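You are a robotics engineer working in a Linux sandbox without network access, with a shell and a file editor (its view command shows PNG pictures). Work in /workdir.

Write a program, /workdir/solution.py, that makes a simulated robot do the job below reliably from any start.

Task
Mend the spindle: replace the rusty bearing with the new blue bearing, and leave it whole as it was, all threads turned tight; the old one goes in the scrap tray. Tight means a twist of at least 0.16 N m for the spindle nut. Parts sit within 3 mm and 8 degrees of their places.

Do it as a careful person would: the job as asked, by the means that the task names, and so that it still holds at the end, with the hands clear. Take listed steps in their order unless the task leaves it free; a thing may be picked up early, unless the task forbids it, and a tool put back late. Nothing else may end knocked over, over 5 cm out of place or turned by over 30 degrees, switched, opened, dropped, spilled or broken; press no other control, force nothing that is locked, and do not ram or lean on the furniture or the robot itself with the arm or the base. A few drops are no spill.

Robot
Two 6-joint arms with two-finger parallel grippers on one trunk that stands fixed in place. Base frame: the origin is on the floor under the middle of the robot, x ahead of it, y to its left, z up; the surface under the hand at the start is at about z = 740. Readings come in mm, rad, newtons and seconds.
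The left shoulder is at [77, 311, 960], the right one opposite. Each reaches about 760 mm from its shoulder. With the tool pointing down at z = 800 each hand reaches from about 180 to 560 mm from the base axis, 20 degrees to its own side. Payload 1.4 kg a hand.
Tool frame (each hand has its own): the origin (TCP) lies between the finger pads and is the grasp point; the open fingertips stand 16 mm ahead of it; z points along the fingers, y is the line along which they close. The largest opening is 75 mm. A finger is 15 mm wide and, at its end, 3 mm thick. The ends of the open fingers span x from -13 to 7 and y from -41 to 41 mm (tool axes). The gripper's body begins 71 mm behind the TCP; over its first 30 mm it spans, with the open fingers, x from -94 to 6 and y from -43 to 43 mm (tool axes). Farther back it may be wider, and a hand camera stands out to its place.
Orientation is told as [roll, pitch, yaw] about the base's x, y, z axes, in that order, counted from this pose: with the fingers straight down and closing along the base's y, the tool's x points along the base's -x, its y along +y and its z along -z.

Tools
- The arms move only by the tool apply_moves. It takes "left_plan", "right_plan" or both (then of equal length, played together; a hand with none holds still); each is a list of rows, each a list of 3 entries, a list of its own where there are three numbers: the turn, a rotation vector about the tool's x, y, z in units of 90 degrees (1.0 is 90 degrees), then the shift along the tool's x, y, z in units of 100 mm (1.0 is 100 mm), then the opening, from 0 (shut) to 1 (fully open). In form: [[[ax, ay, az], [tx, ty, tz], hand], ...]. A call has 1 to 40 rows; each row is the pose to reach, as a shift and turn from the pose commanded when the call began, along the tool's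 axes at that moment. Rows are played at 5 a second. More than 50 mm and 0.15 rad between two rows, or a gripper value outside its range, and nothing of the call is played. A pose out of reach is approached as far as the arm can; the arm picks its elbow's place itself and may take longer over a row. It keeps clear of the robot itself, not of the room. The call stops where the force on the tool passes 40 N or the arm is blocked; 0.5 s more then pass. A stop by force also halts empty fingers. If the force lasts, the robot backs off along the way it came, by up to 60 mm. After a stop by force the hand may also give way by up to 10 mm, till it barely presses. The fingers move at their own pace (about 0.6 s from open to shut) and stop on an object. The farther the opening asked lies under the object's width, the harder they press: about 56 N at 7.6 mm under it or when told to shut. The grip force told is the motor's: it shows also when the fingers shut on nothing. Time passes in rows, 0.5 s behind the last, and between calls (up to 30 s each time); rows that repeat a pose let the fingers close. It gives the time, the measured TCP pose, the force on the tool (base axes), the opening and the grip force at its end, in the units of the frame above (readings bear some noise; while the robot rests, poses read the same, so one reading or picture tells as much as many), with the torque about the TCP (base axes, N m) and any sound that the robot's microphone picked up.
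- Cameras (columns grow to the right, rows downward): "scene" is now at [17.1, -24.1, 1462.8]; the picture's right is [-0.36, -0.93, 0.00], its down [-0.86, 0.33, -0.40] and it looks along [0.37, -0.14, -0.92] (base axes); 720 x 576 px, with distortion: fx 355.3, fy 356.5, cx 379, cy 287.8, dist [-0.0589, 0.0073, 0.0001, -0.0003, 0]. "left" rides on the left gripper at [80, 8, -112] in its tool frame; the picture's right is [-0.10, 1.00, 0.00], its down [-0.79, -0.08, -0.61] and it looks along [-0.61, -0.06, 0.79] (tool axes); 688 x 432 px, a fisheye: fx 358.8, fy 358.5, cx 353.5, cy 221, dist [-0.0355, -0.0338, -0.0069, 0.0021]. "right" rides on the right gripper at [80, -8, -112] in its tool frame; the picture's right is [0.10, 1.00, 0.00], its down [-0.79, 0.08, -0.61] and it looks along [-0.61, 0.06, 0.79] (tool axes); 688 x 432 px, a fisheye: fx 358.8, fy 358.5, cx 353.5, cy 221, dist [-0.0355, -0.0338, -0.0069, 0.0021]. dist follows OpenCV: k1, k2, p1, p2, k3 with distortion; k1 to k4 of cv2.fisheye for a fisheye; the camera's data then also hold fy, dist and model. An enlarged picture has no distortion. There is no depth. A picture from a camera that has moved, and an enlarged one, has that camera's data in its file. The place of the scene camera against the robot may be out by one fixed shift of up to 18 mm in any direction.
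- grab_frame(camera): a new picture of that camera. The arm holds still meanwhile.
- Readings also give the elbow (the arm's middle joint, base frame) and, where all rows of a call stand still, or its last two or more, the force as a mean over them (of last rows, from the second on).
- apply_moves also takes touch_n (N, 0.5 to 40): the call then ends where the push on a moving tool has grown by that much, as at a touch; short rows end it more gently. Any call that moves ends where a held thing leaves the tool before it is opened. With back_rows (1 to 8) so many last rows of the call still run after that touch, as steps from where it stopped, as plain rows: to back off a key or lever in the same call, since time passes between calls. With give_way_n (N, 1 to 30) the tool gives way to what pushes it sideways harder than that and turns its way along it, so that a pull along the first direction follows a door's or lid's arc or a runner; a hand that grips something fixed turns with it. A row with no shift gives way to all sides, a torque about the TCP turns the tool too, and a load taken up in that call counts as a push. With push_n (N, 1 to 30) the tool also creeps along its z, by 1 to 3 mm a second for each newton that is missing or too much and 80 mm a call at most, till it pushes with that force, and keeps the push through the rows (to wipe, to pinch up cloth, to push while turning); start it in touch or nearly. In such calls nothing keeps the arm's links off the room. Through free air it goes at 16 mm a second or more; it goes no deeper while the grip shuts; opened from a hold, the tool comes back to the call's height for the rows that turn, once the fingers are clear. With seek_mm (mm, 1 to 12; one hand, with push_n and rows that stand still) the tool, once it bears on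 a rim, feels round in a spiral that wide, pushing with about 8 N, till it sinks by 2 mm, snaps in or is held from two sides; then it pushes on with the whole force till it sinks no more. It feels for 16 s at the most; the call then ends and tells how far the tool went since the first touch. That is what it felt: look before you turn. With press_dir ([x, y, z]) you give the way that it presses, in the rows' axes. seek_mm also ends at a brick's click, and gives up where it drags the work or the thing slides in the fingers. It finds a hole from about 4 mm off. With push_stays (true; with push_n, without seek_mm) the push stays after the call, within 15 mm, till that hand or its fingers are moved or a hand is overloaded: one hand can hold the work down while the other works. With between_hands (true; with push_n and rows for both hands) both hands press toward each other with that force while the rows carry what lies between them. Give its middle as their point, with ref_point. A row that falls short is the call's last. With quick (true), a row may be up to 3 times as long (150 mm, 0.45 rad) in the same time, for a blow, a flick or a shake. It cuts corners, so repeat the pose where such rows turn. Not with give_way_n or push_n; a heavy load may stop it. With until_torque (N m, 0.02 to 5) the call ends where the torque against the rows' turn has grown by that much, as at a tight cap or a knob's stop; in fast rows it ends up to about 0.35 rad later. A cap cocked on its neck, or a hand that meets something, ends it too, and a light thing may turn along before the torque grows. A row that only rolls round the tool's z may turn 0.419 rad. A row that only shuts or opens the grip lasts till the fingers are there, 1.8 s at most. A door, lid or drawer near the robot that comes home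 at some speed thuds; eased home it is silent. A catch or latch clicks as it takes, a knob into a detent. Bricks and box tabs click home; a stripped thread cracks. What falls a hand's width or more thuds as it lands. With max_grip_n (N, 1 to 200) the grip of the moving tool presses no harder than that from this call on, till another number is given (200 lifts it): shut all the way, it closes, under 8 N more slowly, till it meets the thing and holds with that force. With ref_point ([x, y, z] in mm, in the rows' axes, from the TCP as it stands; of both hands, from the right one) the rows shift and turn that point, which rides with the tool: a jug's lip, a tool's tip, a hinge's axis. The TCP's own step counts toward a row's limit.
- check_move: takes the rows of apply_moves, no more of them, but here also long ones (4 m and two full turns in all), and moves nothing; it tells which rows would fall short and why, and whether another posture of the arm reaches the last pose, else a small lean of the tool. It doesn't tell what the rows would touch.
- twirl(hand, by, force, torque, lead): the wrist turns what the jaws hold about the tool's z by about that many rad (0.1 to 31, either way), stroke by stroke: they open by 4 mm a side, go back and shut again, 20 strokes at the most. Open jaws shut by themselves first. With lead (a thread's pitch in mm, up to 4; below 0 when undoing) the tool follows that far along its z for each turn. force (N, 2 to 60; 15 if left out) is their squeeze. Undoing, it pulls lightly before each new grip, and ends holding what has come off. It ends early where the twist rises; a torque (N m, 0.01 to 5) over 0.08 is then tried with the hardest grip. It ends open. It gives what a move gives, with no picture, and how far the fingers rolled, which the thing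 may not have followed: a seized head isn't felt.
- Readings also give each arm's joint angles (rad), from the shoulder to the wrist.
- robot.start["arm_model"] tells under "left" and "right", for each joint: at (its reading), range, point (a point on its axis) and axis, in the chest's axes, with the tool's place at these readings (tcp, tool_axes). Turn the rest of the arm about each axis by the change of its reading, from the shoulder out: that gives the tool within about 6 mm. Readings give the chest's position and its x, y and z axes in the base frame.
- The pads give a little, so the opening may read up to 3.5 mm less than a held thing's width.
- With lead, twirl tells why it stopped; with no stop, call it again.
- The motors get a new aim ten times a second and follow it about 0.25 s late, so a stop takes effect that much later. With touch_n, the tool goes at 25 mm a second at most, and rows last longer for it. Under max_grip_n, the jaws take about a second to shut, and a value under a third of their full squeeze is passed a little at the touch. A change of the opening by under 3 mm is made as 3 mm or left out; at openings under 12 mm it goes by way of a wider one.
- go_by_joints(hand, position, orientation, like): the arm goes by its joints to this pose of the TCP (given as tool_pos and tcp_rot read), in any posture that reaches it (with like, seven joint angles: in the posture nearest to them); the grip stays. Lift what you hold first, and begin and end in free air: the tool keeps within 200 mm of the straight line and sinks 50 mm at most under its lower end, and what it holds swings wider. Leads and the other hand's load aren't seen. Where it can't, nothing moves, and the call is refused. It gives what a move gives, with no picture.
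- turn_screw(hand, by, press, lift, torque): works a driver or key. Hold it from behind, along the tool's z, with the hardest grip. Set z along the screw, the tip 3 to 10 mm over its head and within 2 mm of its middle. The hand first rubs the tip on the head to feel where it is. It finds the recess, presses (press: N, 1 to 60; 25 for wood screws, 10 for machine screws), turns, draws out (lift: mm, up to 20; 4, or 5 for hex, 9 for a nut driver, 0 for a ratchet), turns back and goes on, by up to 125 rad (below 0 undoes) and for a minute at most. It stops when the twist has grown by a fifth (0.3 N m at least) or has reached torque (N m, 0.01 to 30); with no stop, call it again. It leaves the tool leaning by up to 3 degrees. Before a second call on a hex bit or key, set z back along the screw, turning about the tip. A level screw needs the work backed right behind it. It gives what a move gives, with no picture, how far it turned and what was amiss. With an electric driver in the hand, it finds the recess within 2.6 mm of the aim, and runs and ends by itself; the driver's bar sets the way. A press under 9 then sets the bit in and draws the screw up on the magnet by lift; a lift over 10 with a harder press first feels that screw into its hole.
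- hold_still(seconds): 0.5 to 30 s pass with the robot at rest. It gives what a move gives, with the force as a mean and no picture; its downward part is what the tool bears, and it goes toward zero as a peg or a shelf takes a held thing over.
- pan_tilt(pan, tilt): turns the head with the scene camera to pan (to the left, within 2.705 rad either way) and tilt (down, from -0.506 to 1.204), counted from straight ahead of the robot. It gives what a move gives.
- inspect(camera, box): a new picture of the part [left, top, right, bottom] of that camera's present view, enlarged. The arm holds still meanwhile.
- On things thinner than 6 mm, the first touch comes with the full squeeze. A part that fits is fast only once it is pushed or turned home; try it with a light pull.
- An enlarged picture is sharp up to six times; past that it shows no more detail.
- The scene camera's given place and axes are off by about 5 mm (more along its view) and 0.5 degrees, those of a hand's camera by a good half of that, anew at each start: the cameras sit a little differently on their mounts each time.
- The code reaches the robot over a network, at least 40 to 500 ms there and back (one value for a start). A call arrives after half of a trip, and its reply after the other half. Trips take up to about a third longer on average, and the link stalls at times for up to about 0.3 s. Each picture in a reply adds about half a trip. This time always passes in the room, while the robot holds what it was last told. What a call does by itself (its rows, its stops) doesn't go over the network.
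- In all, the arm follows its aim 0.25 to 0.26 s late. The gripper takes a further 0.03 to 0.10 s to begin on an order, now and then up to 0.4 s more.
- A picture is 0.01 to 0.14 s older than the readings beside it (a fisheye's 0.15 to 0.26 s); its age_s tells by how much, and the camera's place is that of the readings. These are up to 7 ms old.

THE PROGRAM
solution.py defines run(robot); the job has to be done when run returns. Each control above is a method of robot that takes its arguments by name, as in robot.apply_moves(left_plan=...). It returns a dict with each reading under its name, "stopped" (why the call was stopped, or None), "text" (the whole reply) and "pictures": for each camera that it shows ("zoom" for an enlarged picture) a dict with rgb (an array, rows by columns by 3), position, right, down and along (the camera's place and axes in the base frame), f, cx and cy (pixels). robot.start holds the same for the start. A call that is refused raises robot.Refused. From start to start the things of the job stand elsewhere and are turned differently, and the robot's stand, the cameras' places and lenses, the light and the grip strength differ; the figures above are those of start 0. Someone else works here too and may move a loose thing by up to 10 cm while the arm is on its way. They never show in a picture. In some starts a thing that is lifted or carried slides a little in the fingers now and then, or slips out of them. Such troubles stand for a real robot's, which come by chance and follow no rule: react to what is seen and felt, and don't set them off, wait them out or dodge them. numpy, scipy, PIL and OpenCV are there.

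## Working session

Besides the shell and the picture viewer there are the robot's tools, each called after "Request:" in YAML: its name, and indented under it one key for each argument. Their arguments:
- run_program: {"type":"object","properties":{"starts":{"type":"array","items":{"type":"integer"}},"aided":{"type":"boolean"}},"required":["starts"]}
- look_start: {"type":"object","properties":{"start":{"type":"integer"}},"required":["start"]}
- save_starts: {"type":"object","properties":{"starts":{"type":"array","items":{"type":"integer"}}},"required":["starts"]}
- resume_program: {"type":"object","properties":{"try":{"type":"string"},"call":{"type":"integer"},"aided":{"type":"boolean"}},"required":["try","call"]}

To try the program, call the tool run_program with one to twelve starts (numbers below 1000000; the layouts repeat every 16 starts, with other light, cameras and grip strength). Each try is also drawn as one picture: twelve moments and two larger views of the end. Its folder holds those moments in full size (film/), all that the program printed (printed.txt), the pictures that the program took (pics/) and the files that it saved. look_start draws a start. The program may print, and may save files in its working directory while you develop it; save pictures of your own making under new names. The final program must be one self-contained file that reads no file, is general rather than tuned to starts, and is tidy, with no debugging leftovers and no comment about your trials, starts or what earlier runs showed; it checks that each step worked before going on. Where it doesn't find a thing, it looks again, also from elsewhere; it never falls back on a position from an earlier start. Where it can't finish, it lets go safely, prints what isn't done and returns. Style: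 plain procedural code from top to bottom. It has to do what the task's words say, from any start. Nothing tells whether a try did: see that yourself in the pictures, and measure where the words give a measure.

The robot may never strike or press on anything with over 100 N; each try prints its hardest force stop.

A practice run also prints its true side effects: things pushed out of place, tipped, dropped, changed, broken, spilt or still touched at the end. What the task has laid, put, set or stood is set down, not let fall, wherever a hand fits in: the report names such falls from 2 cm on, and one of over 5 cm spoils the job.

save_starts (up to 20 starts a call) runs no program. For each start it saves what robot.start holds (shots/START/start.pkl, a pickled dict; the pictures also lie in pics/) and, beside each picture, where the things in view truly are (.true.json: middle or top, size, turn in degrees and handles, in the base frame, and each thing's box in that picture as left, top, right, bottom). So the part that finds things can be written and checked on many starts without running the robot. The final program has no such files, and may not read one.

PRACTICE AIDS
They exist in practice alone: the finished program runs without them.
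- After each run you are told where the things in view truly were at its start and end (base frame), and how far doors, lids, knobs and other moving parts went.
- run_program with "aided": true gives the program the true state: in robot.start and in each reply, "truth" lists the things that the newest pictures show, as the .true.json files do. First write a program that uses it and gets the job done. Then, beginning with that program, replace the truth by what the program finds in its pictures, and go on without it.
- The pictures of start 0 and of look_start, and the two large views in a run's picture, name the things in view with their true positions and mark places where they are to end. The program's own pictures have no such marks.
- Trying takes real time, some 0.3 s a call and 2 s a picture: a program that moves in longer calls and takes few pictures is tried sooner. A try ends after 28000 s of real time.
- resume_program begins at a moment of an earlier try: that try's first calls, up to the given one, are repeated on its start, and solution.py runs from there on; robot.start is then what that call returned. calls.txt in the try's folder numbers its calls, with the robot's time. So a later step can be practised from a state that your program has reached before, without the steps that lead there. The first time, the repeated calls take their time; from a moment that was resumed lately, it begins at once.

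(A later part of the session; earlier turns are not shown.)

```bash
cd /workdir; cat dev/src/b_arm.py dev/src/c_bench.py
```

```text
# ---------------------------------------------------------------- the arms

JOINTS = [0, 1, 3, 4, 5, 6]
MOVING_MARGINS = np.array([0.04, 0.04, 0.55, 0.1, 0.04, 0.04])
BENCH_MARGINS = np.array([0.12, 0.12, 0.68, 0.17, 0.12, 0.12])
SHAFT_MARGINS = np.array([0.12, 0.12, 0.82, 0.2, 0.12, 0.12])
FRICTION = np.array([4, 11.5, 8.5, 5.5, 7.5, 6.5]) / 1000
SHAKE = np.outer([0, 2, -2, 1.7, -1.7, 1.4, -1.4, 1.1, -1.1, 0.8, -0.8, 0], FRICTION * (1, 1, -1, -1, 1, 1))
WIDEST = 75.0
GRIP_N = 40


def arm_chain(start, side):
    model = start['arm_model'][side]
    chest = rigid(np.array(start['chest axes']).T, start['chest position'])
    axes = np.array(model['axis'])[JOINTS] @ chest[:3, :3].T
    tool = rigid(Rotation.from_matrix(np.array(model['tool_axes']).T).as_matrix(), model['tcp'])
    return {'points': apply(chest, np.array(model['point'])[JOINTS]), 'axes': axes / norm(axes, axis=1)[:, None],
            'at': np.array(model['at'])[JOINTS], 'range': np.array(model['range'])[JOINTS].T, 'tool': chest @ tool}


def forward(chain, joints):
    """The tool's pose, and how its turn and shift change with each joint."""
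    pose, points, axes = np.eye(4), [], []
    rotations = turn(chain['axes'] * (joints - chain['at'])[:, None])
    for point, axis, rotation in zip(chain['points'], chain['axes'], rotations):
        points.append(pose[:3, :3] @ point + pose[:3, 3])
        axes.append(pose[:3, :3] @ axis)
        pose = pose @ rigid(rotation, point - rotation @ point)
    pose = pose @ chain['tool']
    return pose, np.hstack([axes, np.cross(axes, pose[:3, 3] - points)]).T


def inverse(chain, goal, joints, limits=(-9, 9)):
    """The joints that give a pose, and how far (mm) they fall short.  At the limits, the tool keeps its place and leans."""
    weight = np.array([50, 50, 50, 1, 1, 1.0])
    for _ in range(40):
        pose, slope = forward(chain, joints)
        gap, slope = difference(goal, pose) * weight, slope * weight[:, None]
        beyond = joints - np.clip(joints, *limits)
        stiffness = 1e7 * (beyond != 0)
        change = np.linalg.solve(slope.T @ slope + np.diag(stiffness + 1 + 0.3 * norm(gap) ** 2),
                                 slope.T @ gap - stiffness * beyond)
        joints = joints + change
        if norm(change) < 2e-4:
            break
    return joints, norm(gap)


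def new_hand(robot, side):
    """A hand's state.  error: six offsets of the joints and a shift, from the readings to the true pose, with their
    covariance doubt; sag: how far the joints rest from their aim; mount: the camera's pose and held: the held part's
    pose, both in the tool's frame."""
    hand = {'side': side, 'chain': arm_chain(robot.start, side), 'opening': 1.0, 'part': None, 'held': None,
            'mount': None, 'calibrated': False, 'parked': False, 'sag': np.zeros(6), 'error': np.zeros(9),
            'doubt': np.diag([0.01, 0.01, 0.01, 0.02, 0.03, 0.04, 10, 10, 10]) ** 2}
    note(hand, robot.start)
    hand['aim'] = hand['read']
    return hand


def note(hand, reply):
    side = hand['side']
    read = rigid(Rotation.from_euler('xyz', reply[side + '_tcp_rot']).as_matrix() @ DOWN, reply[side + '_tool_pos'])
    joints = inverse(hand['chain'], read, np.array(reply[side + '_joint angles'])[JOINTS])[0]
    hand.update(read=read, joints=joints, width=reply[side + '_gripper_width'], twist=reply[side + '_wrist_torque'][2])


def true_pose(hand, joints):
    return rigid(shift=hand['error'][6:]) @ forward(hand['chain'], joints + hand['error'][:6])[0]


def where(hand):
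    return true_pose(hand, hand['joints'])


def load_pose(hand):
    return where(hand) @ hand['held']


def joints_for(hand, pose, joints, margins=MOVING_MARGINS):
    offsets, shift = hand['error'][:6], hand['error'][6:]
    limits = hand['chain']['range'] + offsets + np.outer((1, -1), margins)
    joints, short = inverse(hand['chain'], rigid(shift=-shift) @ pose, joints + offsets, limits)
    return joints - offsets, short


def reachable(hand, poses, margins=BENCH_MARGINS):
    joints = hand['chain']['at']
    for pose in poses:
        joints, short = joints_for(hand, pose, joints, margins)
        if short > 0.2:
            return False
    return True


def outward(hand, point):
    """The heading from the hand's shoulder to a point."""
    x, y = point[:2] - hand['chain']['points'][0, :2]
    return np.degrees(np.arctan2(y, x))


def learn(hand, pose):
    """Corrects the hand's error by a seen pose of the tool (a Kalman step)."""
    slope = np.hstack([forward(hand['chain'], hand['joints'] + hand['error'][:6])[1], np.eye(6)[:, 3:]])
    doubt = hand['doubt'] + np.diag([0.0015] * 6 + [0.5] * 3) ** 2
    gain = doubt @ slope.T @ inv(slope @ doubt @ slope.T + np.diag([0.002] * 3 + [0.2] * 3) ** 2)
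    hand['error'] = hand['error'] + gain @ difference(pose, where(hand))
    hand['doubt'] = doubt - gain @ slope @ doubt


def send(robot, hand, aims, openings, **options):
    """Plays one call of rows.  Tells whether it was stopped, and notices a part that has left the fingers."""
    rows = []
    for aim, opening in zip(aims, openings):
        change = inv(hand['aim']) @ aim
        spin = Rotation.from_matrix(change[:3, :3]).as_rotvec() / (np.pi / 2)
        rows.append([spin.tolist(), (change[:3, 3] / 100).tolist(), float(opening)])
    reply = robot.apply_moves(**{hand['side'] + '_plan': rows}, **options)
    note(hand, reply)
    hand['aim'] = hand['read'] if reply['stopped'] else aims[-1]
    part = hand['part']
    if part and (hand['width'] < 2 * part['radius'] - 8 or 'left the tool' in (reply['stopped'] or '')):
        part.update(pose=load_pose(hand), lost=True)
        hand['part'] = None
        raise Mishap(f"the {part['name']} slipped out of the fingers")
    return bool(reply['stopped'])


def play(robot, hand, poses, shake=False, **options):
    """Leads the tool through true poses, each joint aimed ahead by its friction and sag.  A fading shake at the end
    frees the joints of their friction.  Tells whether it was stopped."""
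    chain, joints = hand['chain'], hand['joints']
    lead = np.clip(inverse(chain, hand['aim'], joints)[0] - joints - hand['sag'], -FRICTION, FRICTION)
    targets = []
    for pose in poses:
        before, joints = joints, joints_for(hand, pose, joints)[0]
        lead = np.clip(lead + 8 * (joints - before), -FRICTION, FRICTION)
        targets.append(joints + lead)
    if shake:
        targets[-1:] = joints + SHAKE
    aims = [hand['aim']]
    for target in targets:
        aims += line(aims[-1], forward(chain, target + hand['sag'])[0], 45)
    return any(send(robot, hand, aims[k:k + 40], [hand['opening']] * 40, **options) for k in range(1, len(aims), 40))


def follow(robot, hand, poses, shake=False):
    if play(robot, hand, poses, shake):
        raise Mishap(f"the {hand['side']} hand met something")


def move(robot, hand, goal, pace=12, shake=False):
    follow(robot, hand, line(where(hand), goal, pace), shake)


def settle(robot, hand, goal, near=1.0, pace=8):
    """Brings the tool to a pose in free air, to within about so many mm."""
    for attempt in range(9):
        move(robot, hand, goal, pace, shake=True)
        miss = norm(difference(goal, where(hand)) * (60, 60, 30, 1, 1, 0.6))
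        gap = joints_for(hand, goal, hand['joints'])[0] - hand['joints']
        hand['sag'] = np.clip(hand['sag'] + (0.7 if miss > 3 else 0.35) * gap, -2.5 * FRICTION, 2.5 * FRICTION)
        if miss < near * (1 + 0.15 * attempt):
            return
    if miss > 5:
        raise Mishap(f"the {hand['side']} hand doesn't get to its place")


def touch_down(robot, hand, goal):
    """Lowers the tool through a pose, in steps that press with a few newtons at most, until it is borne."""
    for _ in range(8):
        before = where(hand)[2, 3]
        move(robot, hand, raised(goal, min(before, goal[2, 3]) - 6 - goal[2, 3]), 4, shake=True)
        if before - where(hand)[2, 3] < 1.5:
            return
    raise Mishap('nothing bears the part')


def jaws(robot, hand, width, grip=GRIP_N):
    """Eases the arm where it stands, then opens or shuts the fingers."""
    before, hand['opening'] = hand['opening'], min(1.0, width / WIDEST)
    aim = forward(hand['chain'], hand['joints'] + hand['sag'])[0]
    aims = line(hand['aim'], aim, 45)
    send(robot, hand, aims + [aim] * 2, [before] * len(aims) + [hand['opening']] * 2, max_grip_n=grip)


# ---------------------------------------------------------------- the map of the bench

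CELL = 2.0
MAP_CORNER = np.array([130.0, -640.0])
MAP = MAP_CORNER + CELL * np.moveaxis(np.mgrid[:360, :640], 0, -1)
ROUGH_LEVEL = 740.0
ROBOT_SHELF = box((100, 160), (-430, 430), [900])


def map_at(level):
    return np.dstack([MAP, np.full(MAP.shape[:2], level)])


def look_up(grid, points):
    index = np.clip(np.round((points[..., :2] - MAP_CORNER) / CELL).astype(int), 0, np.array(grid.shape) - 1)
    return grid[index[..., 0], index[..., 1]]


def footprint(points):
    """The cells within the convex outline of points."""
    corners = np.round((points[:, :2] - MAP_CORNER) / CELL).astype(np.int32)[:, ::-1].copy()
    return cv2.fillConvexPoly(np.zeros(MAP.shape[:2], np.uint8), cv2.convexHull(corners), 1) > 0


def disc(radius):
    size = 2 * int(radius / CELL) + 1
    return cv2.getStructuringElement(cv2.MORPH_ELLIPSE, (size, size))


def grown(mask, radius):
    return cv2.dilate(mask.astype(np.uint8), disc(radius)) > 0


def shrunk(mask, radius):
    return ~grown(~mask, radius)


def depth_in(mask):
    return CELL * cv2.distanceTransform(mask.astype(np.uint8), cv2.DIST_L2, 5)


def patches(mask, least):
    """The mask's connected patches of at least that area, the largest first."""
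    _, labels, stats, _ = cv2.connectedComponentsWithStats(mask.astype(np.uint8))
    areas = stats[1:, cv2.CC_STAT_AREA] * CELL ** 2
    return [labels == k + 1 for k in np.argsort(-areas) if areas[k] >= least]


def on_shaft(job, part):
    return part['pose'] is not None and apart(part['pose'][:3, 3], job['place'][:3, 3]) < 12


def resting(job, but=None):
    """The parts that lie at a known place."""
    away = [hand['part'] for hand in job['hands']] + [but]
    return [part for part in job['parts'] if not part['lost'] and not any(part is other for other in away)]


def blocks(job, but=None, spindle=True):
    """The corners of convex blocks round all that is known to stand on the bench."""
    found = [apply(job['place'], block) for block in STAND_BLOCKS if spindle]
    found += [apply(job['tray'], block) for block in TRAY_BLOCKS if job['tray'] is not None]
    return found + [apply(part['pose'], part['block']) for part in resting(job, but) if spindle or not on_shaft(job, part)]


def heights(job, margin, but=None, spindle=True):
    """How high it is at every cell, each thing widened by a margin.  Large unknown things count as steep hills."""
    grid = job['level'] + np.minimum(3 * depth_in(job['tall']), 300)
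    for block in blocks(job, but, spindle) + [ROBOT_SHELF]:
        grid = np.maximum(grid, footprint(block) * block[:, 2].max())
    return cv2.dilate(grid.astype(np.float32), disc(margin))


def shortfall(grid, pose, points):
    """How far a pose would have to rise for points that ride with it to clear the map."""
    points = apply(pose, points)
    return (look_up(grid, points) - points[:, 2]).max()


def contrast(image):
    """How much each cell differs from the bench's own colour, which may drift slowly across the map; over 1 is much."""
    image = np.log(image)
    before_robot = (np.abs(MAP - (470, 0)) < (140, 400)).all(2)
    usual = np.nanmedian(image[before_robot], axis=0)
    for _ in range(3):
        change = np.nan_to_num(image - usual, nan=9)
        unlike = np.maximum(np.abs(change).max(2) / 0.19, np.ptp(change, axis=2) / 0.11)
        weight = cv2.GaussianBlur((unlike < 1).astype(np.float32), (0, 0), 25)[..., None]
        usual = cv2.GaussianBlur(np.where(unlike[..., None] < 1, image, 0), (0, 0), 25) / (weight + 1e-9)
    return unlike


def find_tray(job, picture):
    """Notes the tray's pose if all of it shows in the picture."""
    camera = camera_pose(picture)
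    red, green, blue = np.moveaxis(colours(picture, camera, map_at(job['level'] + 13)), -1, 0)
    for patch in patches(grown((red > 1.7 * green) & (red > 1.7 * blue), 2), 9000):
        centre, size, angle = cv2.minAreaRect(MAP[patch].astype(np.float32))
        if 145 < max(size) < 200 and 105 < min(size) < 160:
            yaw = angle if size[0] > size[1] else angle + 90
            job['tray'] = rigid(turn(UP * np.radians(yaw)), (*centre, job['level']))
            return


def map_bench(job, picture):
    """Notes the bare bench, large things such as the leaflet, and parts that are gone from their places.  Gives the
    places of small unknown things."""
    camera = camera_pose(picture)
    unlike = contrast(colours(picture, camera, map_at(job['level'])))
    pieces = patches(shrunk(unlike < 1, 4) & (MAP[..., 0] > 200), 20000)
    if not pieces:
        return []
    for part in resting(job):
        if not on_shaft(job, part) and (unlike[footprint(apply(part['pose'], part['block']))] < 1).mean() > 0.7:
            part['lost'] = True
    bench = footprint(MAP[pieces[0]])
    unknown = bench & (unlike > 1) & (unlike < 40)
    eye = camera[:3, 3]
    for block in blocks(job):
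        shadow = eye + (block - eye) * (eye[2] - job['level']) / (eye[2] - block[:, 2:])
        unknown &= ~grown(footprint(shadow), 7)
    job['tall'] = np.zeros_like(bench)
    for patch in patches(grown(shrunk(grown(unknown, 6), 42), 36), 10000):
        job['tall'] |= footprint(MAP[unknown & grown(patch, 18)])
    job['bench'], job['bare'] = bench, bench & ~job['tall'] & ~grown(shrunk(unknown, 2), 2)
    marked = unknown & (unlike > 2) & ~grown(job['tall'], 6) & shrunk(bench, 6)
    return [np.append(MAP[patch].mean(0), job['level']) for patch in patches(shrunk(grown(marked, 8), 10), 40)]


def scene_picture(job):
    return job['robot'].grab_frame(camera='scene')['pictures']['scene']


def enlarged(job, picture, point):
    """A new picture of the scene camera, enlarged round a point."""
    size = np.array(picture['rgb'].shape[1::-1])
    corner = np.clip(pixels(picture, apply(inv(camera_pose(picture)), point)) - size / 10, 0, size * 0.8).astype(int)
    return job['robot'].inspect(camera='scene', box=[*corner.tolist(), *(corner + size // 5).tolist()])['pictures']['zoom']


def spindle_body(job):
    return joined(STAND, *[part['make'](part['seat']) for part in job['parts'] if part['seated']])


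def find_spindle(job, picture):
    """Tries the spindle's model on the green things in view, the nearest first, and notes its pose."""
    red, green, blue = np.moveaxis(colours(picture, camera_pose(picture), map_at(ROUGH_LEVEL + 65)), -1, 0)
    spots = [MAP[patch].mean(0) for patch in patches((green > 1.6 * red) & (green > 1.15 * blue), 500)]
    body = spindle_body(job)
    for x, y in sorted(spots, key=norm)[:4]:
        zoom = enlarged(job, picture, (x, y, ROUGH_LEVEL + 50))
        guesses = [rigid(turn(UP * yaw), (x + 5, y, ROUGH_LEVEL)) for yaw in np.radians(np.arange(-80, 100, 20))]
        pose, share = best_fit(fit(zoom, camera_pose(zoom), body, guess, [0.01, 0.01, 0.2, 20, 20, 20], reach=60)
                               for guess in guesses)
        if share > 0.45:
            job['place'], job['level'] = rigid(turn(UP * np.radians(heading(pose))), pose[:3, 3]), pose[2, 3]
            return True
    return False
```

```bash
cd /workdir; cat dev/src/d_look.py
```

```text
# ---------------------------------------------------------------- ways through the air

SAFE_HEIGHT = 55
LEANS = range(-40, 50, 5)
YAWS = (0, 20, -20, 40, -40, 60, -60, 80, -80)


def airspace(job):
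    return np.maximum(heights(job, 14), job['level'] + SAFE_HEIGHT) + 9


def riders(width, part=None, held=None):
    """Points of the gripper and of the part in it."""
    return np.vstack([gripper_points(width)] + ([apply(held, part['block'])] if part else []))


def hovering(air, pose, points):
    return raised(pose, max(0, shortfall(air, pose, points)))


def travel(job, hand, goal):
    """Lifts the tool clear and brings it over everything to the goal, or as low over the goal as is clear."""
    air, points, start = airspace(job), riders(hand['width'], hand['part'], hand['held']), where(hand)
    pace = 14 if hand['part'] else 24
    last = joints_for(hand, goal, hand['chain']['at'])[0]
    steps = np.linspace(0, 1, len(line(start, goal, pace)) + 1)
    path = [rigid(true_pose(hand, hand['joints'] + s * (last - hand['joints']))[:3, :3],
                  start[:3, 3] + s * (goal - start)[:3, 3]) for s in steps[:-1]] + [goal]
    needed = np.array([max(0, shortfall(air, pose, points)) for pose in path])
    lifts = (needed - pace * np.abs(np.subtract.outer(*[np.arange(len(path))] * 2))).max(1)
    path = [raised(pose, lift) for pose, lift in zip(path, lifts)]
    hand['parked'] = False
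    follow(job['robot'], hand, line(start, path[0], 10) + path[1:] + line(path[-1], raised(goal, needed[-1]), 12), shake=True)


def parking(hand):
    side = 1 if hand['side'] == 'left' else -1
    return facing(np.array([250, 470 * side, 1025]), 20 * side, 0)


def park(job, hand):
    if not hand['parked']:
        if job['bench'] is None:
            move(job['robot'], hand, parking(hand), 24)
        else:
            travel(job, hand, parking(hand))
        hand['parked'] = True


def viewpoint(job, hand, point, yaws=YAWS):
    """A pose in free air from which the hand's camera sees a point before the fingers."""
    air, points = airspace(job), riders(WIDEST)
    for distance, lean, yaw in itertools.product((280, 340, 400, 460), (15, 25, 5, 35), yaws):
        pose = facing(point, outward(hand, point) + yaw, lean, (80 - 0.42 * distance, 0, 0.906 * distance - 112))
        if shortfall(air, raised(pose, -20), points) <= 0 and reachable(hand, [pose]):
            return pose
    return None


# ---------------------------------------------------------------- looking with the hands

SHOWS = 0.4


def photo(job, hand, box=(210, 0, 490, 280)):
    return job['robot'].inspect(camera=hand['side'], box=list(box))['pictures']['zoom']


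def eye(hand):
    return where(hand) @ hand['mount']


def screens(job, hand=None, but=None, spindle=True):
    """The known things, each with its pose, that may hide something from a camera."""
    found = [(part['body'], part['pose']) for part in resting(job, but) if spindle or not part['seated']]
    found += [(STAND, job['place'])] if spindle else []
    if hand:
        found.append((gripper_shape(hand['width']), where(hand)))
        found += [(hand['part']['body'], load_pose(hand))] if hand['part'] else []
    return found


def sight(job, hand, picture, turns=0.02, shifts=3, reaches=(20,)):
    """Corrects the hand's pose by the spindle in its picture."""
    tool, pose = where(hand), job['place']
    for reach in reaches:
        pose, share = fit(picture, eye(hand), spindle_body(job), pose, [turns] * 3 + [shifts] * 3,
                          screens(job, hand, spindle=False), reach, tool[:3, 3])
    if share < SHOWS:
        raise Mishap(f"the {hand['side']} hand doesn't see the spindle")
    learn(hand, job['place'] @ inv(pose) @ tool)


def calibrate(job, hand):
    """Finds where the hand's camera sits from the fingers in its picture, and the arm's error from the spindle."""
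    for yaws in (YAWS, (40, 20, 0), (-40, -20, 0)):
        pose = viewpoint(job, hand, job['place'][:3, 3] + 60 * UP, yaws)
        if pose is None:
            raise Unfinished(f"the {hand['side']} hand finds no view of the spindle")
        travel(job, hand, pose)
        if hand['mount'] is None:
            picture = photo(job, hand, (210, 100, 490, 380))
            given = inv(hand['read']) @ camera_pose(picture)
            fingers, share = fit(picture, given, finger_edges(hand['width']), np.eye(4), [0.004] * 3 + [3] * 3, reach=30)
            if share < SHOWS:
                continue
            hand['mount'] = inv(fingers) @ given
        sight(job, hand, photo(job, hand), 0.06, 10, (60, 40) if hand['calibrated'] else (160, 100, 60, 40))
        hand['calibrated'] = True
    if not hand['calibrated']:
        raise Mishap(f"the {hand['side']} camera doesn't see its fingers")


def put_to_work(job, hand):
    for other in job['hands']:
        if other is not hand:
            park(job, other)
    if not hand['calibrated']:
        calibrate(job, hand)


def note_pose(job, part, pose):
    """Notes where a part is.  Of two like ends, the upper one or that nearer to the robot counts as its top."""
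    if part['reversible'] and pose[:3, 2] @ (-0.2, 0, 1) < 0:
        pose = pose @ rigid(DOWN, UP * part['height'])
    part.update(pose=pose, lost=False)
    seat = job['place'][2, 3] + part['seat']
    part['seated'] = on_shaft(job, part) and abs(pose[2, 3] - seat) < 2.5 and tilt(pose) < 6


def look_at(job, hand, part, close=True):
    """Notes a part's pose anew from the hand's picture, which it gives.  Unless the noted pose is known to be close,
    the part may lie some way off and otherwise."""
    picture = photo(job, hand)
    if on_shaft(job, part):
        part['seated'] = False
        sight(job, hand, picture)
        pose, share = fit(picture, eye(hand), part['body'], part['pose'], [0.03, 0.03, 0.1, 1.5, 1.5, 2],
                          screens(job, hand, part), 15)
    elif close:
        pose, share = fit(picture, eye(hand), part['body'], part['pose'], [0.03, 0.03, 0.1, 3, 3, 3],
                          screens(job, hand, part), 25)
    else:
        guesses = [part['pose']] + lying_poses(part, np.append(middle(part)[:2], underside(part, part['pose'])))
        pose, share = recognise(job, part, picture, eye(hand), guesses, 30, hand)
    if share < SHOWS:
        part['lost'] = True
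        raise Mishap(f"the {part['name']} isn't where it was")
    note_pose(job, part, pose)
    return picture


def check_hold(job, hand, picture):
    """Notes how the part sits in the fingers."""
    part, gripper = hand['part'], [(gripper_shape(hand['width']), np.eye(4))]
    pose, share = fit(picture, hand['mount'], part['body'], hand['held'], [0.03, 0.15, 0.1, 3, 2, 3], gripper, 40, (0, 0, 10))
    if share < SHOWS:
        raise Mishap(f"the {part['name']} doesn't show in the fingers")
    hand['held'] = pose


def is_rusty(job, picture, camera, part, pose):
    """Whether a bearing's seal, on the side towards the camera, is brown rather than blue."""
    angle = np.linspace(0, 2 * np.pi, 60)
    top = part['height'] * (apply(inv(pose), camera[:3, 3])[2] > 0)
    ring = apply(pose, np.column_stack([15.3 * np.cos(angle), 15.3 * np.sin(angle), top + 0 * angle]))
    seen = in_sight(apply(inv(camera), ring), [(body, inv(camera) @ at) for body, at in screens(job, but=part)])
    red, _, blue = colours(picture, camera, ring[None])[0].T
    return np.nanmedian(((blue - red) / (blue + red))[seen if seen.any() else ~seen]) < 0.05


def looks_bare(job, hand, site):
    """Whether nothing lies on the bench round a site, as far as the hand's camera sees it."""
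    points, camera = map_at(job['level'])[norm(MAP - site[:2], axis=2) < 50], eye(hand)
    seen = np.ones(len(points), bool)
    for shift in np.vstack([np.eye(3), -np.eye(3)]) * 5:
        seen &= in_sight(apply(inv(camera), points + shift), [(body, inv(camera) @ at) for body, at in screens(job, hand)])
    colour = np.log(colours(photo(job, hand), camera, points[None])[0])
    colour = colour[seen & np.isfinite(colour[:, 0])]
    if len(colour) < 50:
        return True
    usual = np.median(colour, axis=0)
    return (np.abs(colour - usual).max(1) > 0.35).mean() < 0.02 and usual[0] < usual[1] + 0.3


# ---------------------------------------------------------------- looking for things

def lying_poses(part, spot):
    """The ways in which a part may lie on a spot: on its foot, on its head or on its side."""
    ends = (0,) if part['reversible'] else (0, 180)
    ways = [(end, yaw, part['height'] / 2) for end in ends for yaw in range(0, 180, 30 if part['name'] == 'pulley' else 180)]
    ways += [(90, yaw, part['radius']) for yaw in range(0, 180 * len(ends), 30)]
    return [rigid(Rotation.from_euler('xyz', [0, over, yaw], degrees=True).as_matrix(), spot + UP * height)
            @ rigid(shift=-UP * part['height'] / 2) for over, yaw, height in ways]


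def plausibility(job, part, pose):
    """0 for a pose that is another thing's, and less than 1 for a part that doesn't stand."""
    centre, points = apply(pose, UP * part['height'] / 2), apply(inv(job['place']) @ pose, part['block'])
    in_stand = ((norm(points[:, :2], axis=1) < 18) & (points[:, 2] < 28)).any()
    if in_stand or any(norm(centre - middle(other)) < 10 and not other['seated'] for other in resting(job, part)):
        return 0.0
    return 1.0 if tilt(pose) < 8 or tilt(pose) > 172 else 0.87


def recognise(job, part, picture, camera, guesses, slack, hand=None):
    """The best fit of a part near one of the guesses.  The best few are also tried propped up on something."""
    hiding, waist = screens(job, hand, part), UP * part['height'] / 2
    reach = slack * picture['f'] / norm(guesses[0][:3, 3] - camera[:3, 3])
    fits = [fit(picture, camera, part['body'], guess, [0.04, 0.04, 0.3, slack, slack, 4], hiding, reach, apply(guess, waist))
            for guess in guesses]
    for pose, _ in sorted(fits, key=lambda result: -result[1])[:3]:
        for vector in np.vstack([np.eye(3)[:2], -np.eye(3)[:2], np.zeros(3)]) * 0.3:
            guess = about(apply(pose, waist), vector) @ pose
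            propped, share = fit(picture, camera, part['body'], guess, [0.3] * 3 + [10] * 3, hiding, 0, apply(pose, waist))
            fits.append((propped, share - 0.04))
    pose, share = best_fit((pose, share * plausibility(job, part, pose)) for pose, share in fits)
    if share > SHOWS and 'bearing' in part['name'] and is_rusty(job, picture, camera, part, pose) != part['rusty']:
        return pose, 0.0
    return pose, share


def survey(job):
    """Parks the hands, maps the bench from the head and looks for the lost parts."""
    for hand in job['hands']:
        park(job, hand)
    picture = scene_picture(job)
    find_tray(job, picture)
    spots = map_bench(job, picture)
    zooms = [enlarged(job, picture, spot) for spot in spots[:6]]
    for part in job['parts']:
        if part['lost']:
            pose, share = best_fit(recognise(job, part, zoom, camera_pose(zoom), lying_poses(part, spot), 25)
                                   for spot, zoom in zip(spots, zooms))
            if share > SHOWS:
                note_pose(job, part, pose)


def hideouts(job, part):
    """Points at which to look for a part that the head doesn't find, each with the poses to try there."""
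    centre, ground = job['place'][:3, 3], heights(job, 0, part)
    yield centre + 80 * UP, [raised(job['place'], z) for z in np.arange(part['seat'], SHAFT_TOP + 4, 4)], 2
    points = [centre + 60 * turn(UP * angle)[0] for angle in np.radians(np.arange(0, 360, 60))]
    points += [] if job['tray'] is None else [job['tray'][:3, 3]]
    points += [middle(other) + (30, 0, 0) for other in resting(job, part) if not on_shaft(job, other)]
    if part['pose'] is not None:
        last = middle(part)
        points += [last + step for step in box((0, -90, 90), (0, -90, 90), [0])]
        points.sort(key=lambda point: apart(point, last))
    for point in points:
        spots = point + box((0, -45, 45), (0, -45, 45), [0])
        spots[:, 2] = look_up(ground, spots)
        guesses = [pose for spot in spots if spot[2] < job['level'] + 30 for pose in lying_poses(part, spot)]
        if guesses and look_up(job['bench'], point):
            yield np.append(point[:2], job['level']), guesses, 28


def seek(job, part):
    """Looks for a lost part from the head, then with the hands."""
    part['laid aside'] = False
    survey(job)
    for point, guesses, slack in hideouts(job, part):
        if not part['lost']:
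            return
        hand = next((hand for hand in job['hands'] if viewpoint(job, hand, point) is not None), None)
        if hand:
            put_to_work(job, hand)
            travel(job, hand, viewpoint(job, hand, point))
            picture = photo(job, hand)
            if apart(point, job['place'][:3, 3]) < 70:
                sight(job, hand, picture)
            pose, share = recognise(job, part, picture, eye(hand), guesses, slack, hand)
            if share > SHOWS + 0.1:
                note_pose(job, part, pose)
    if part['lost']:
        raise Mishap(f"the {part['name']} is nowhere to be seen")
```

```bash
cd /workdir; sed -n 1,290p dev/src/e_task.py
```

```text
# ---------------------------------------------------------------- planning grips and places

ASKEW = 12
LEAN_LIMITS = ((-46, 52), (-41, 47), (-36, 42), (-28, 36), (-15, 30))


def opening_for(part):
    return min(WIDEST, 2 * (part['radius'] + part['play']))


def grasp(part, yaw, lean):
    """The tool pose that grips a part so that the fingertips stay clear of what it stands on, now and later."""
    askew = tilt(part['pose']) > ASKEW
    tips = 9.5 if askew else 6 * np.cos(np.radians(lean)) + 7 * abs(np.sin(np.radians(lean)))
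    point = apply(part['pose'], UP * (part['tips'] + tips))
    point[2] = max(point[2], underside(part, part['pose']) + tips + 2) if askew else point[2]
    return facing(point, yaw, lean, (0, 0, 10))


def grips(hand, part):
    """The ways to grip a part, each with how awkward it is.  If the part is askew, the fingers close across its axis."""
    ahead, axis = outward(hand, middle(part)), part['pose'][:3, 2]
    yaws = np.add(YAWS, ahead)
    if ASKEW < tilt(part['pose']) < 180 - ASKEW:
        yaws = np.add((0, 180), np.degrees(np.arctan2(axis[1], axis[0])))
    for yaw, lean in itertools.product(yaws, LEANS):
        grip = grasp(part, yaw, lean)
        yield grip, abs(wrapped(yaw - ahead)) / 4 + max(abs(lean - 16), abs(leaning(inv(part['pose']) @ grip) - 16))


def room_for(job, hand, part, spot):
    """What a hand has to clear when it takes or leaves a part at a spot."""
    at_shaft = apart(spot, job['place'][:3, 3]) < 12
    line_of_sight = np.linspace((80, 0, -112), (20, 0, -28), 10)
    return {'hand': hand, 'part': part, 'air': airspace(job), 'ground': heights(job, 0.6 * part['play'], part, not at_shaft),
            'gripper': np.vstack([gripper_points(opening_for(part)), line_of_sight]),
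            'margins': SHAFT_MARGINS if at_shaft else BENCH_MARGINS}


def has_room(room, pose, held):
    """Whether the hand gets to a pose from above.  A part that seems to sink into the ground shows the ground too high."""
    part = apply(held, room['part']['block'])
    if shortfall(room['ground'], pose, room['gripper']) > 1 + np.clip(shortfall(room['ground'], pose, part), 0, 5):
        return False
    poses = pose, hovering(room['air'], pose, np.vstack([room['gripper'], part]))
    return reachable(room['hand'], poses, room['margins'])


def set_down_pose(room, held, goal, keyed=False, limits=(-90, 90)):
    """A tool pose that stands the held part at the goal, as nearly upright as the limits of the tool's lean allow.  A
    part that stays askew is laid crosswise, where the wrist can lean both ways; a keyed one turns by half turns only."""
    pose, site = goal @ inv(held), goal[:3, 3]
    pose = about(site, pose[:3, 1] * np.radians(leaning(pose) - np.clip(leaning(pose), *limits))) @ pose
    pose = raised(pose, site[2] - underside(room['part'], pose @ held))
    away = wrapped(outward(room['hand'], site) - heading(pose))
    turns = away + np.array((90, -90) if tilt(pose @ held) > 30 else YAWS)
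    if keyed:
        turns = [a for a in (0, 180) if abs(wrapped(away - a)) < 50]
    return next((one for one in (spun(pose, site, a) for a in turns) if has_room(room, one, held)), None)


def goal_for(job, part, target):
    return raised(job['tray'], TRAY_FLOOR) if target == 'tray' else raised(job['place'], part['seat'])


def ways(job, part, target):
    """The ways to take a part on towards the target, the handiest first, each as a hand, a grip, an aim (the target, or
    a site on the bench) and the room at the part and at the target.  Only the nearer hand works at the spindle."""
    found = []
    for rank, hand in enumerate(job['hands'][:1 if on_shaft(job, part) else 2]):
        rooms = [room_for(job, hand, part, spot) for spot in (middle(part), goal_for(job, part, target)[:3, 3])]
        for grip, cost in grips(hand, part):
            found.append((cost + 8 * rank + (100 if part['laid aside'] else 17), hand, grip, 'aside', *rooms))
            if target != 'aside' and tilt(part['pose']) < ASKEW and (target == 'tray' or rank == 0):
                found.append((cost + 8 * rank, hand, grip, target, *rooms))
    return [way[1:] for way in sorted(found, key=lambda way: way[0])]


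def plan(job, part, target):
    """The hand, the grip and the aim for a part.  In a tight spot, the fingers open less."""
    goal, keyed = goal_for(job, part, target), target == 'spindle' and part['name'] == 'pulley'
    for play in (11, 7, 4):
        part['play'] = play
        for hand, grip, aim, here, there in ways(job, part, target):
            held = inv(grip) @ part['pose']
            if has_room(here, grip, held) and (aim == 'aside' or set_down_pose(there, held, goal, keyed) is not None):
                return hand, grip, aim
    raise Unfinished(f"no hand gets at the {part['name']}")


def bare_sites(job, hand, shared, spacing):
    """Sites on the bare bench near the spindle, the best first, within the hand's reach or, if shared, within both's."""
    from_spindle = norm(MAP - job['place'][:2, 3], axis=2)
    cost = from_spindle + 1.5 * np.maximum(0, 110 - depth_in(job['bench']))
    cost += 0.4 * norm(MAP - ((300, 0) if shared else (350, 1.2 * hand['chain']['points'][0, 1])), axis=2)
    cost[(depth_in(job['bare'] & (heights(job, 0) < job['level'] + 1)) < spacing) | (from_spindle < 2.1 * spacing)] = np.inf
    sites = []
    while np.isfinite(cost.min()) and len(sites) < 60:
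        site = np.append(MAP[np.unravel_index(cost.argmin(), cost.shape)], job['level'])
        cost[norm(MAP - site[:2], axis=2) < 25] = np.inf
        if all(reachable(one, [facing(site + z * UP, outward(one, site), 20) for z in (15, 90)])
               for one in (job['hands'] if shared else [hand])):
            sites.append(site)
    return sites


def plan_site(job, hand, shared):
    """The tool pose that puts the held part down on a bare site, as upright as it can be.  Where it may stay on its
    side, it gets more room."""
    room = room_for(job, hand, hand['part'], np.zeros(3))
    sites = bare_sites(job, hand, shared, 105) if abs(leaning(inv(hand['held']))) > 70 else []
    for limits, site in itertools.product(LEAN_LIMITS, sites or bare_sites(job, hand, shared, 58)):
        pose = set_down_pose(room, hand['held'], rigid(shift=site), limits=limits)
        if pose is not None:
            return pose
    raise Unfinished(f"there's no room to lay the {hand['part']['name']} down")


# ---------------------------------------------------------------- taking and leaving parts

def close_on(job, hand, part):
    held = inv(where(hand)) @ part['pose']
    jaws(job['robot'], hand, 0)
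    if abs(hand['width'] - (2 * part['radius'] - 1.2)) > 2.6:
        jaws(job['robot'], hand, opening_for(part))
        raise Mishap(f"the fingers missed the {part['name']}")
    centre, axis = apply(held, UP * part['height'] / 2), held[:3, 2]
    hand.update(part=part, held=about(centre, np.cross(axis, axis * (1, 0, 1)), (0, -centre[1], 0)) @ held)
    part['seated'] = False


def let_go(job, hand):
    part, hand['part'] = hand['part'], None
    part['pose'] = load_pose(hand)
    jaws(job['robot'], hand, opening_for(part))
    return part


def take(job, hand, part, grip):
    """Goes down on a part, looks once more and grips it.  A part that lies under the housing's rim is drawn out."""
    travel(job, hand, grip)
    if abs(hand['opening'] * WIDEST - opening_for(part)) > 1:
        jaws(job['robot'], hand, opening_for(part))
    before = middle(part)
    settle(job['robot'], hand, raised(grip, 8), 2)
    look_at(job, hand, part)
    settle(job['robot'], hand, rigid(shift=middle(part) - before) @ grip, 1.2)
    close_on(job, hand, part)
    away = (middle(part) - job['place'][:3, 3]) * (1, 1, 0)
    overhang = part['radius'] + 36 - norm(away)
    if overhang > 0 and not on_shaft(job, part):
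        move(job['robot'], hand, rigid(shift=8 * UP + overhang * away / norm(away)) @ where(hand), 5, shake=True)


def leave(job, hand):
    """Lets go of the part, draws the fingers back and sees where it stands."""
    part = let_go(job, hand)
    hand['sag'] = np.zeros(6)
    move(job['robot'], hand, raised(where(hand), 20), 8, shake=True)
    look_at(job, hand, part, close=tilt(part['pose']) < 6)


def set_down(job, hand, pose):
    settle(job['robot'], hand, raised(pose, 12), 2.5)
    touch_down(job['robot'], hand, pose)
    if where(hand)[2, 3] > pose[2, 3] + 8:
        raise Mishap(f"something is in the way of the {hand['part']['name']}")
    leave(job, hand)


def lay_aside(job, hand, shared=False):
    travel(job, hand, where(hand))
    check_hold(job, hand, photo(job, hand))
    for _ in range(5):
        pose = plan_site(job, hand, shared)
        site = (pose @ hand['held'])[:3, 3]
        travel(job, hand, pose)
        if looks_bare(job, hand, site):
            hand['part']['laid aside'] = True
            return set_down(job, hand, pose)
        job['bare'] &= norm(MAP - site[:2], axis=2) > 40
    raise Mishap('every site is taken')


def tray_pose(job, hand):
    goal = goal_for(job, hand['part'], 'tray')
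    pose = set_down_pose(room_for(job, hand, hand['part'], goal[:3, 3]), hand['held'], goal)
    if pose is None:
        raise Mishap("the hand doesn't get into the tray")
    return pose


def lay_in_tray(job, hand):
    travel(job, hand, raised(tray_pose(job, hand), 100))
    check_hold(job, hand, photo(job, hand))
    picture = job['robot'].grab_frame(camera=hand['side'])['pictures'][hand['side']]
    pose, share = fit(picture, eye(hand), TRAY, job['tray'], [0.02, 0.02, 0.15, 20, 20, 4], screens(job, hand), 50)
    if share < SHOWS:
        job['tray'] = None
        raise Mishap("the tray isn't where it was")
    job['tray'] = rigid(turn(UP * np.radians(heading(pose))), pose[:3, 3])
    pose = tray_pose(job, hand)
    travel(job, hand, pose)
    set_down(job, hand, pose)


# ---------------------------------------------------------------- work at the spindle

FIRM_TWIST = 0.3


def foot_height(job, hand):
    return load_pose(hand)[2, 3] - job['level']


def on_axis(job, hand, height, yaw):
    """The tool pose that holds the part upright on the shaft's axis, with its foot at a height and the tool at a yaw."""
    pose = raised(job['place'], height) @ inv(hand['held'])
    return spun(pose, job['place'][:3, 3], wrapped(yaw - heading(pose)))


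def keyed_yaw(job, hand):
    """The tool's yaw at which the held part goes on; for the pulley, that at which its flats match the shaft's."""
    yaw = outward(hand, job['place'][:3, 3])
    if hand['part']['name'] == 'pulley':
        yaw += wrapped(heading(job['place'] @ inv(hand['held'])) - yaw, 180)
    return yaw


def line_up(job, hand, height, swing=0.0):
    """Brings the held part onto the shaft's axis, by the part and the spindle in one picture."""
    settle(job['robot'], hand, on_axis(job, hand, height, keyed_yaw(job, hand) + swing), 2)
    picture = photo(job, hand)
    check_hold(job, hand, picture)
    sight(job, hand, picture)
    settle(job['robot'], hand, on_axis(job, hand, height, keyed_yaw(job, hand) + swing))


def come_over(job, hand, swing=0.0):
    travel(job, hand, where(hand))
    check_hold(job, hand, photo(job, hand))
    travel(job, hand, on_axis(job, hand, SHAFT_TOP + 10, keyed_yaw(job, hand) + swing))
    line_up(job, hand, SHAFT_TOP + 7, swing)


def slide_on(job, hand):
    """Lowers the held part down the shaft in shaken steps, and lines it up anew wherever it catches."""
    seat = hand['part']['seat']
    come_over(job, hand)
    for swing in (0, 0, 2.5, -2.5, 5, -5, 8, -8):
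        yaw, before = keyed_yaw(job, hand) + swing, np.inf
        while foot_height(job, hand) < before - 2:
            before = foot_height(job, hand)
            move(job['robot'], hand, on_axis(job, hand, max(before - 13, seat - 7), yaw), 4, shake=True)
        if foot_height(job, hand) < seat + 2:
            return leave(job, hand)
        line_up(job, hand, foot_height(job, hand) + 8)
    raise Mishap(f"the {hand['part']['name']} doesn't slide home")


def swing_for(job, hand, pose):
    """How far the tool, leaning as in a pose, can swing round the shaft either way from outward."""
    centre = job['place'][:3, 3]
    ground, points = heights(job, 8, spindle=False), gripper_points(56)
    pose = spun(pose, centre, outward(hand, centre) - heading(pose))
    for swing in (90, 75, 60, 45, 30, 15):
        poses = [spun(pose, centre, degrees, rise) for degrees in np.linspace(-swing, swing, 7) for rise in (-6, 12)]
        if all(shortfall(ground, one, points) < 0 for one in poses) and reachable(hand, poses, SHAFT_MARGINS):
            return swing
    return 0


def plan_strokes(job, hand, nut):
    """The lean at which the hand swings farthest round the nut, and that swing."""
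    swing, lean = max(((swing_for(job, hand, grasp(nut, 0, lean)), lean) for lean in (11, 14, 8, 17, 20, 23, 26)),
                      key=lambda way: way[0])
    if not swing:
        raise Unfinished("the hand can't turn the nut")
    return swing, lean


def grip_nut(job, hand, nut, yaw, lean, look):
    """Swings the open fingers round the nut to a yaw and grips it there."""
    centre = job['place'][:3, 3]
    start = raised(grasp(nut, heading(where(hand)), lean), 3)
    ahead = outward(hand, centre)
    follow(job['robot'], hand, line(where(hand), start, 8) + arc(start, centre, yaw - ahead - wrapped(heading(start) - ahead)))
    if look:
        settle(job['robot'], hand, raised(grasp(nut, yaw, lean), 4), 2)
        look_at(job, hand, nut)
```

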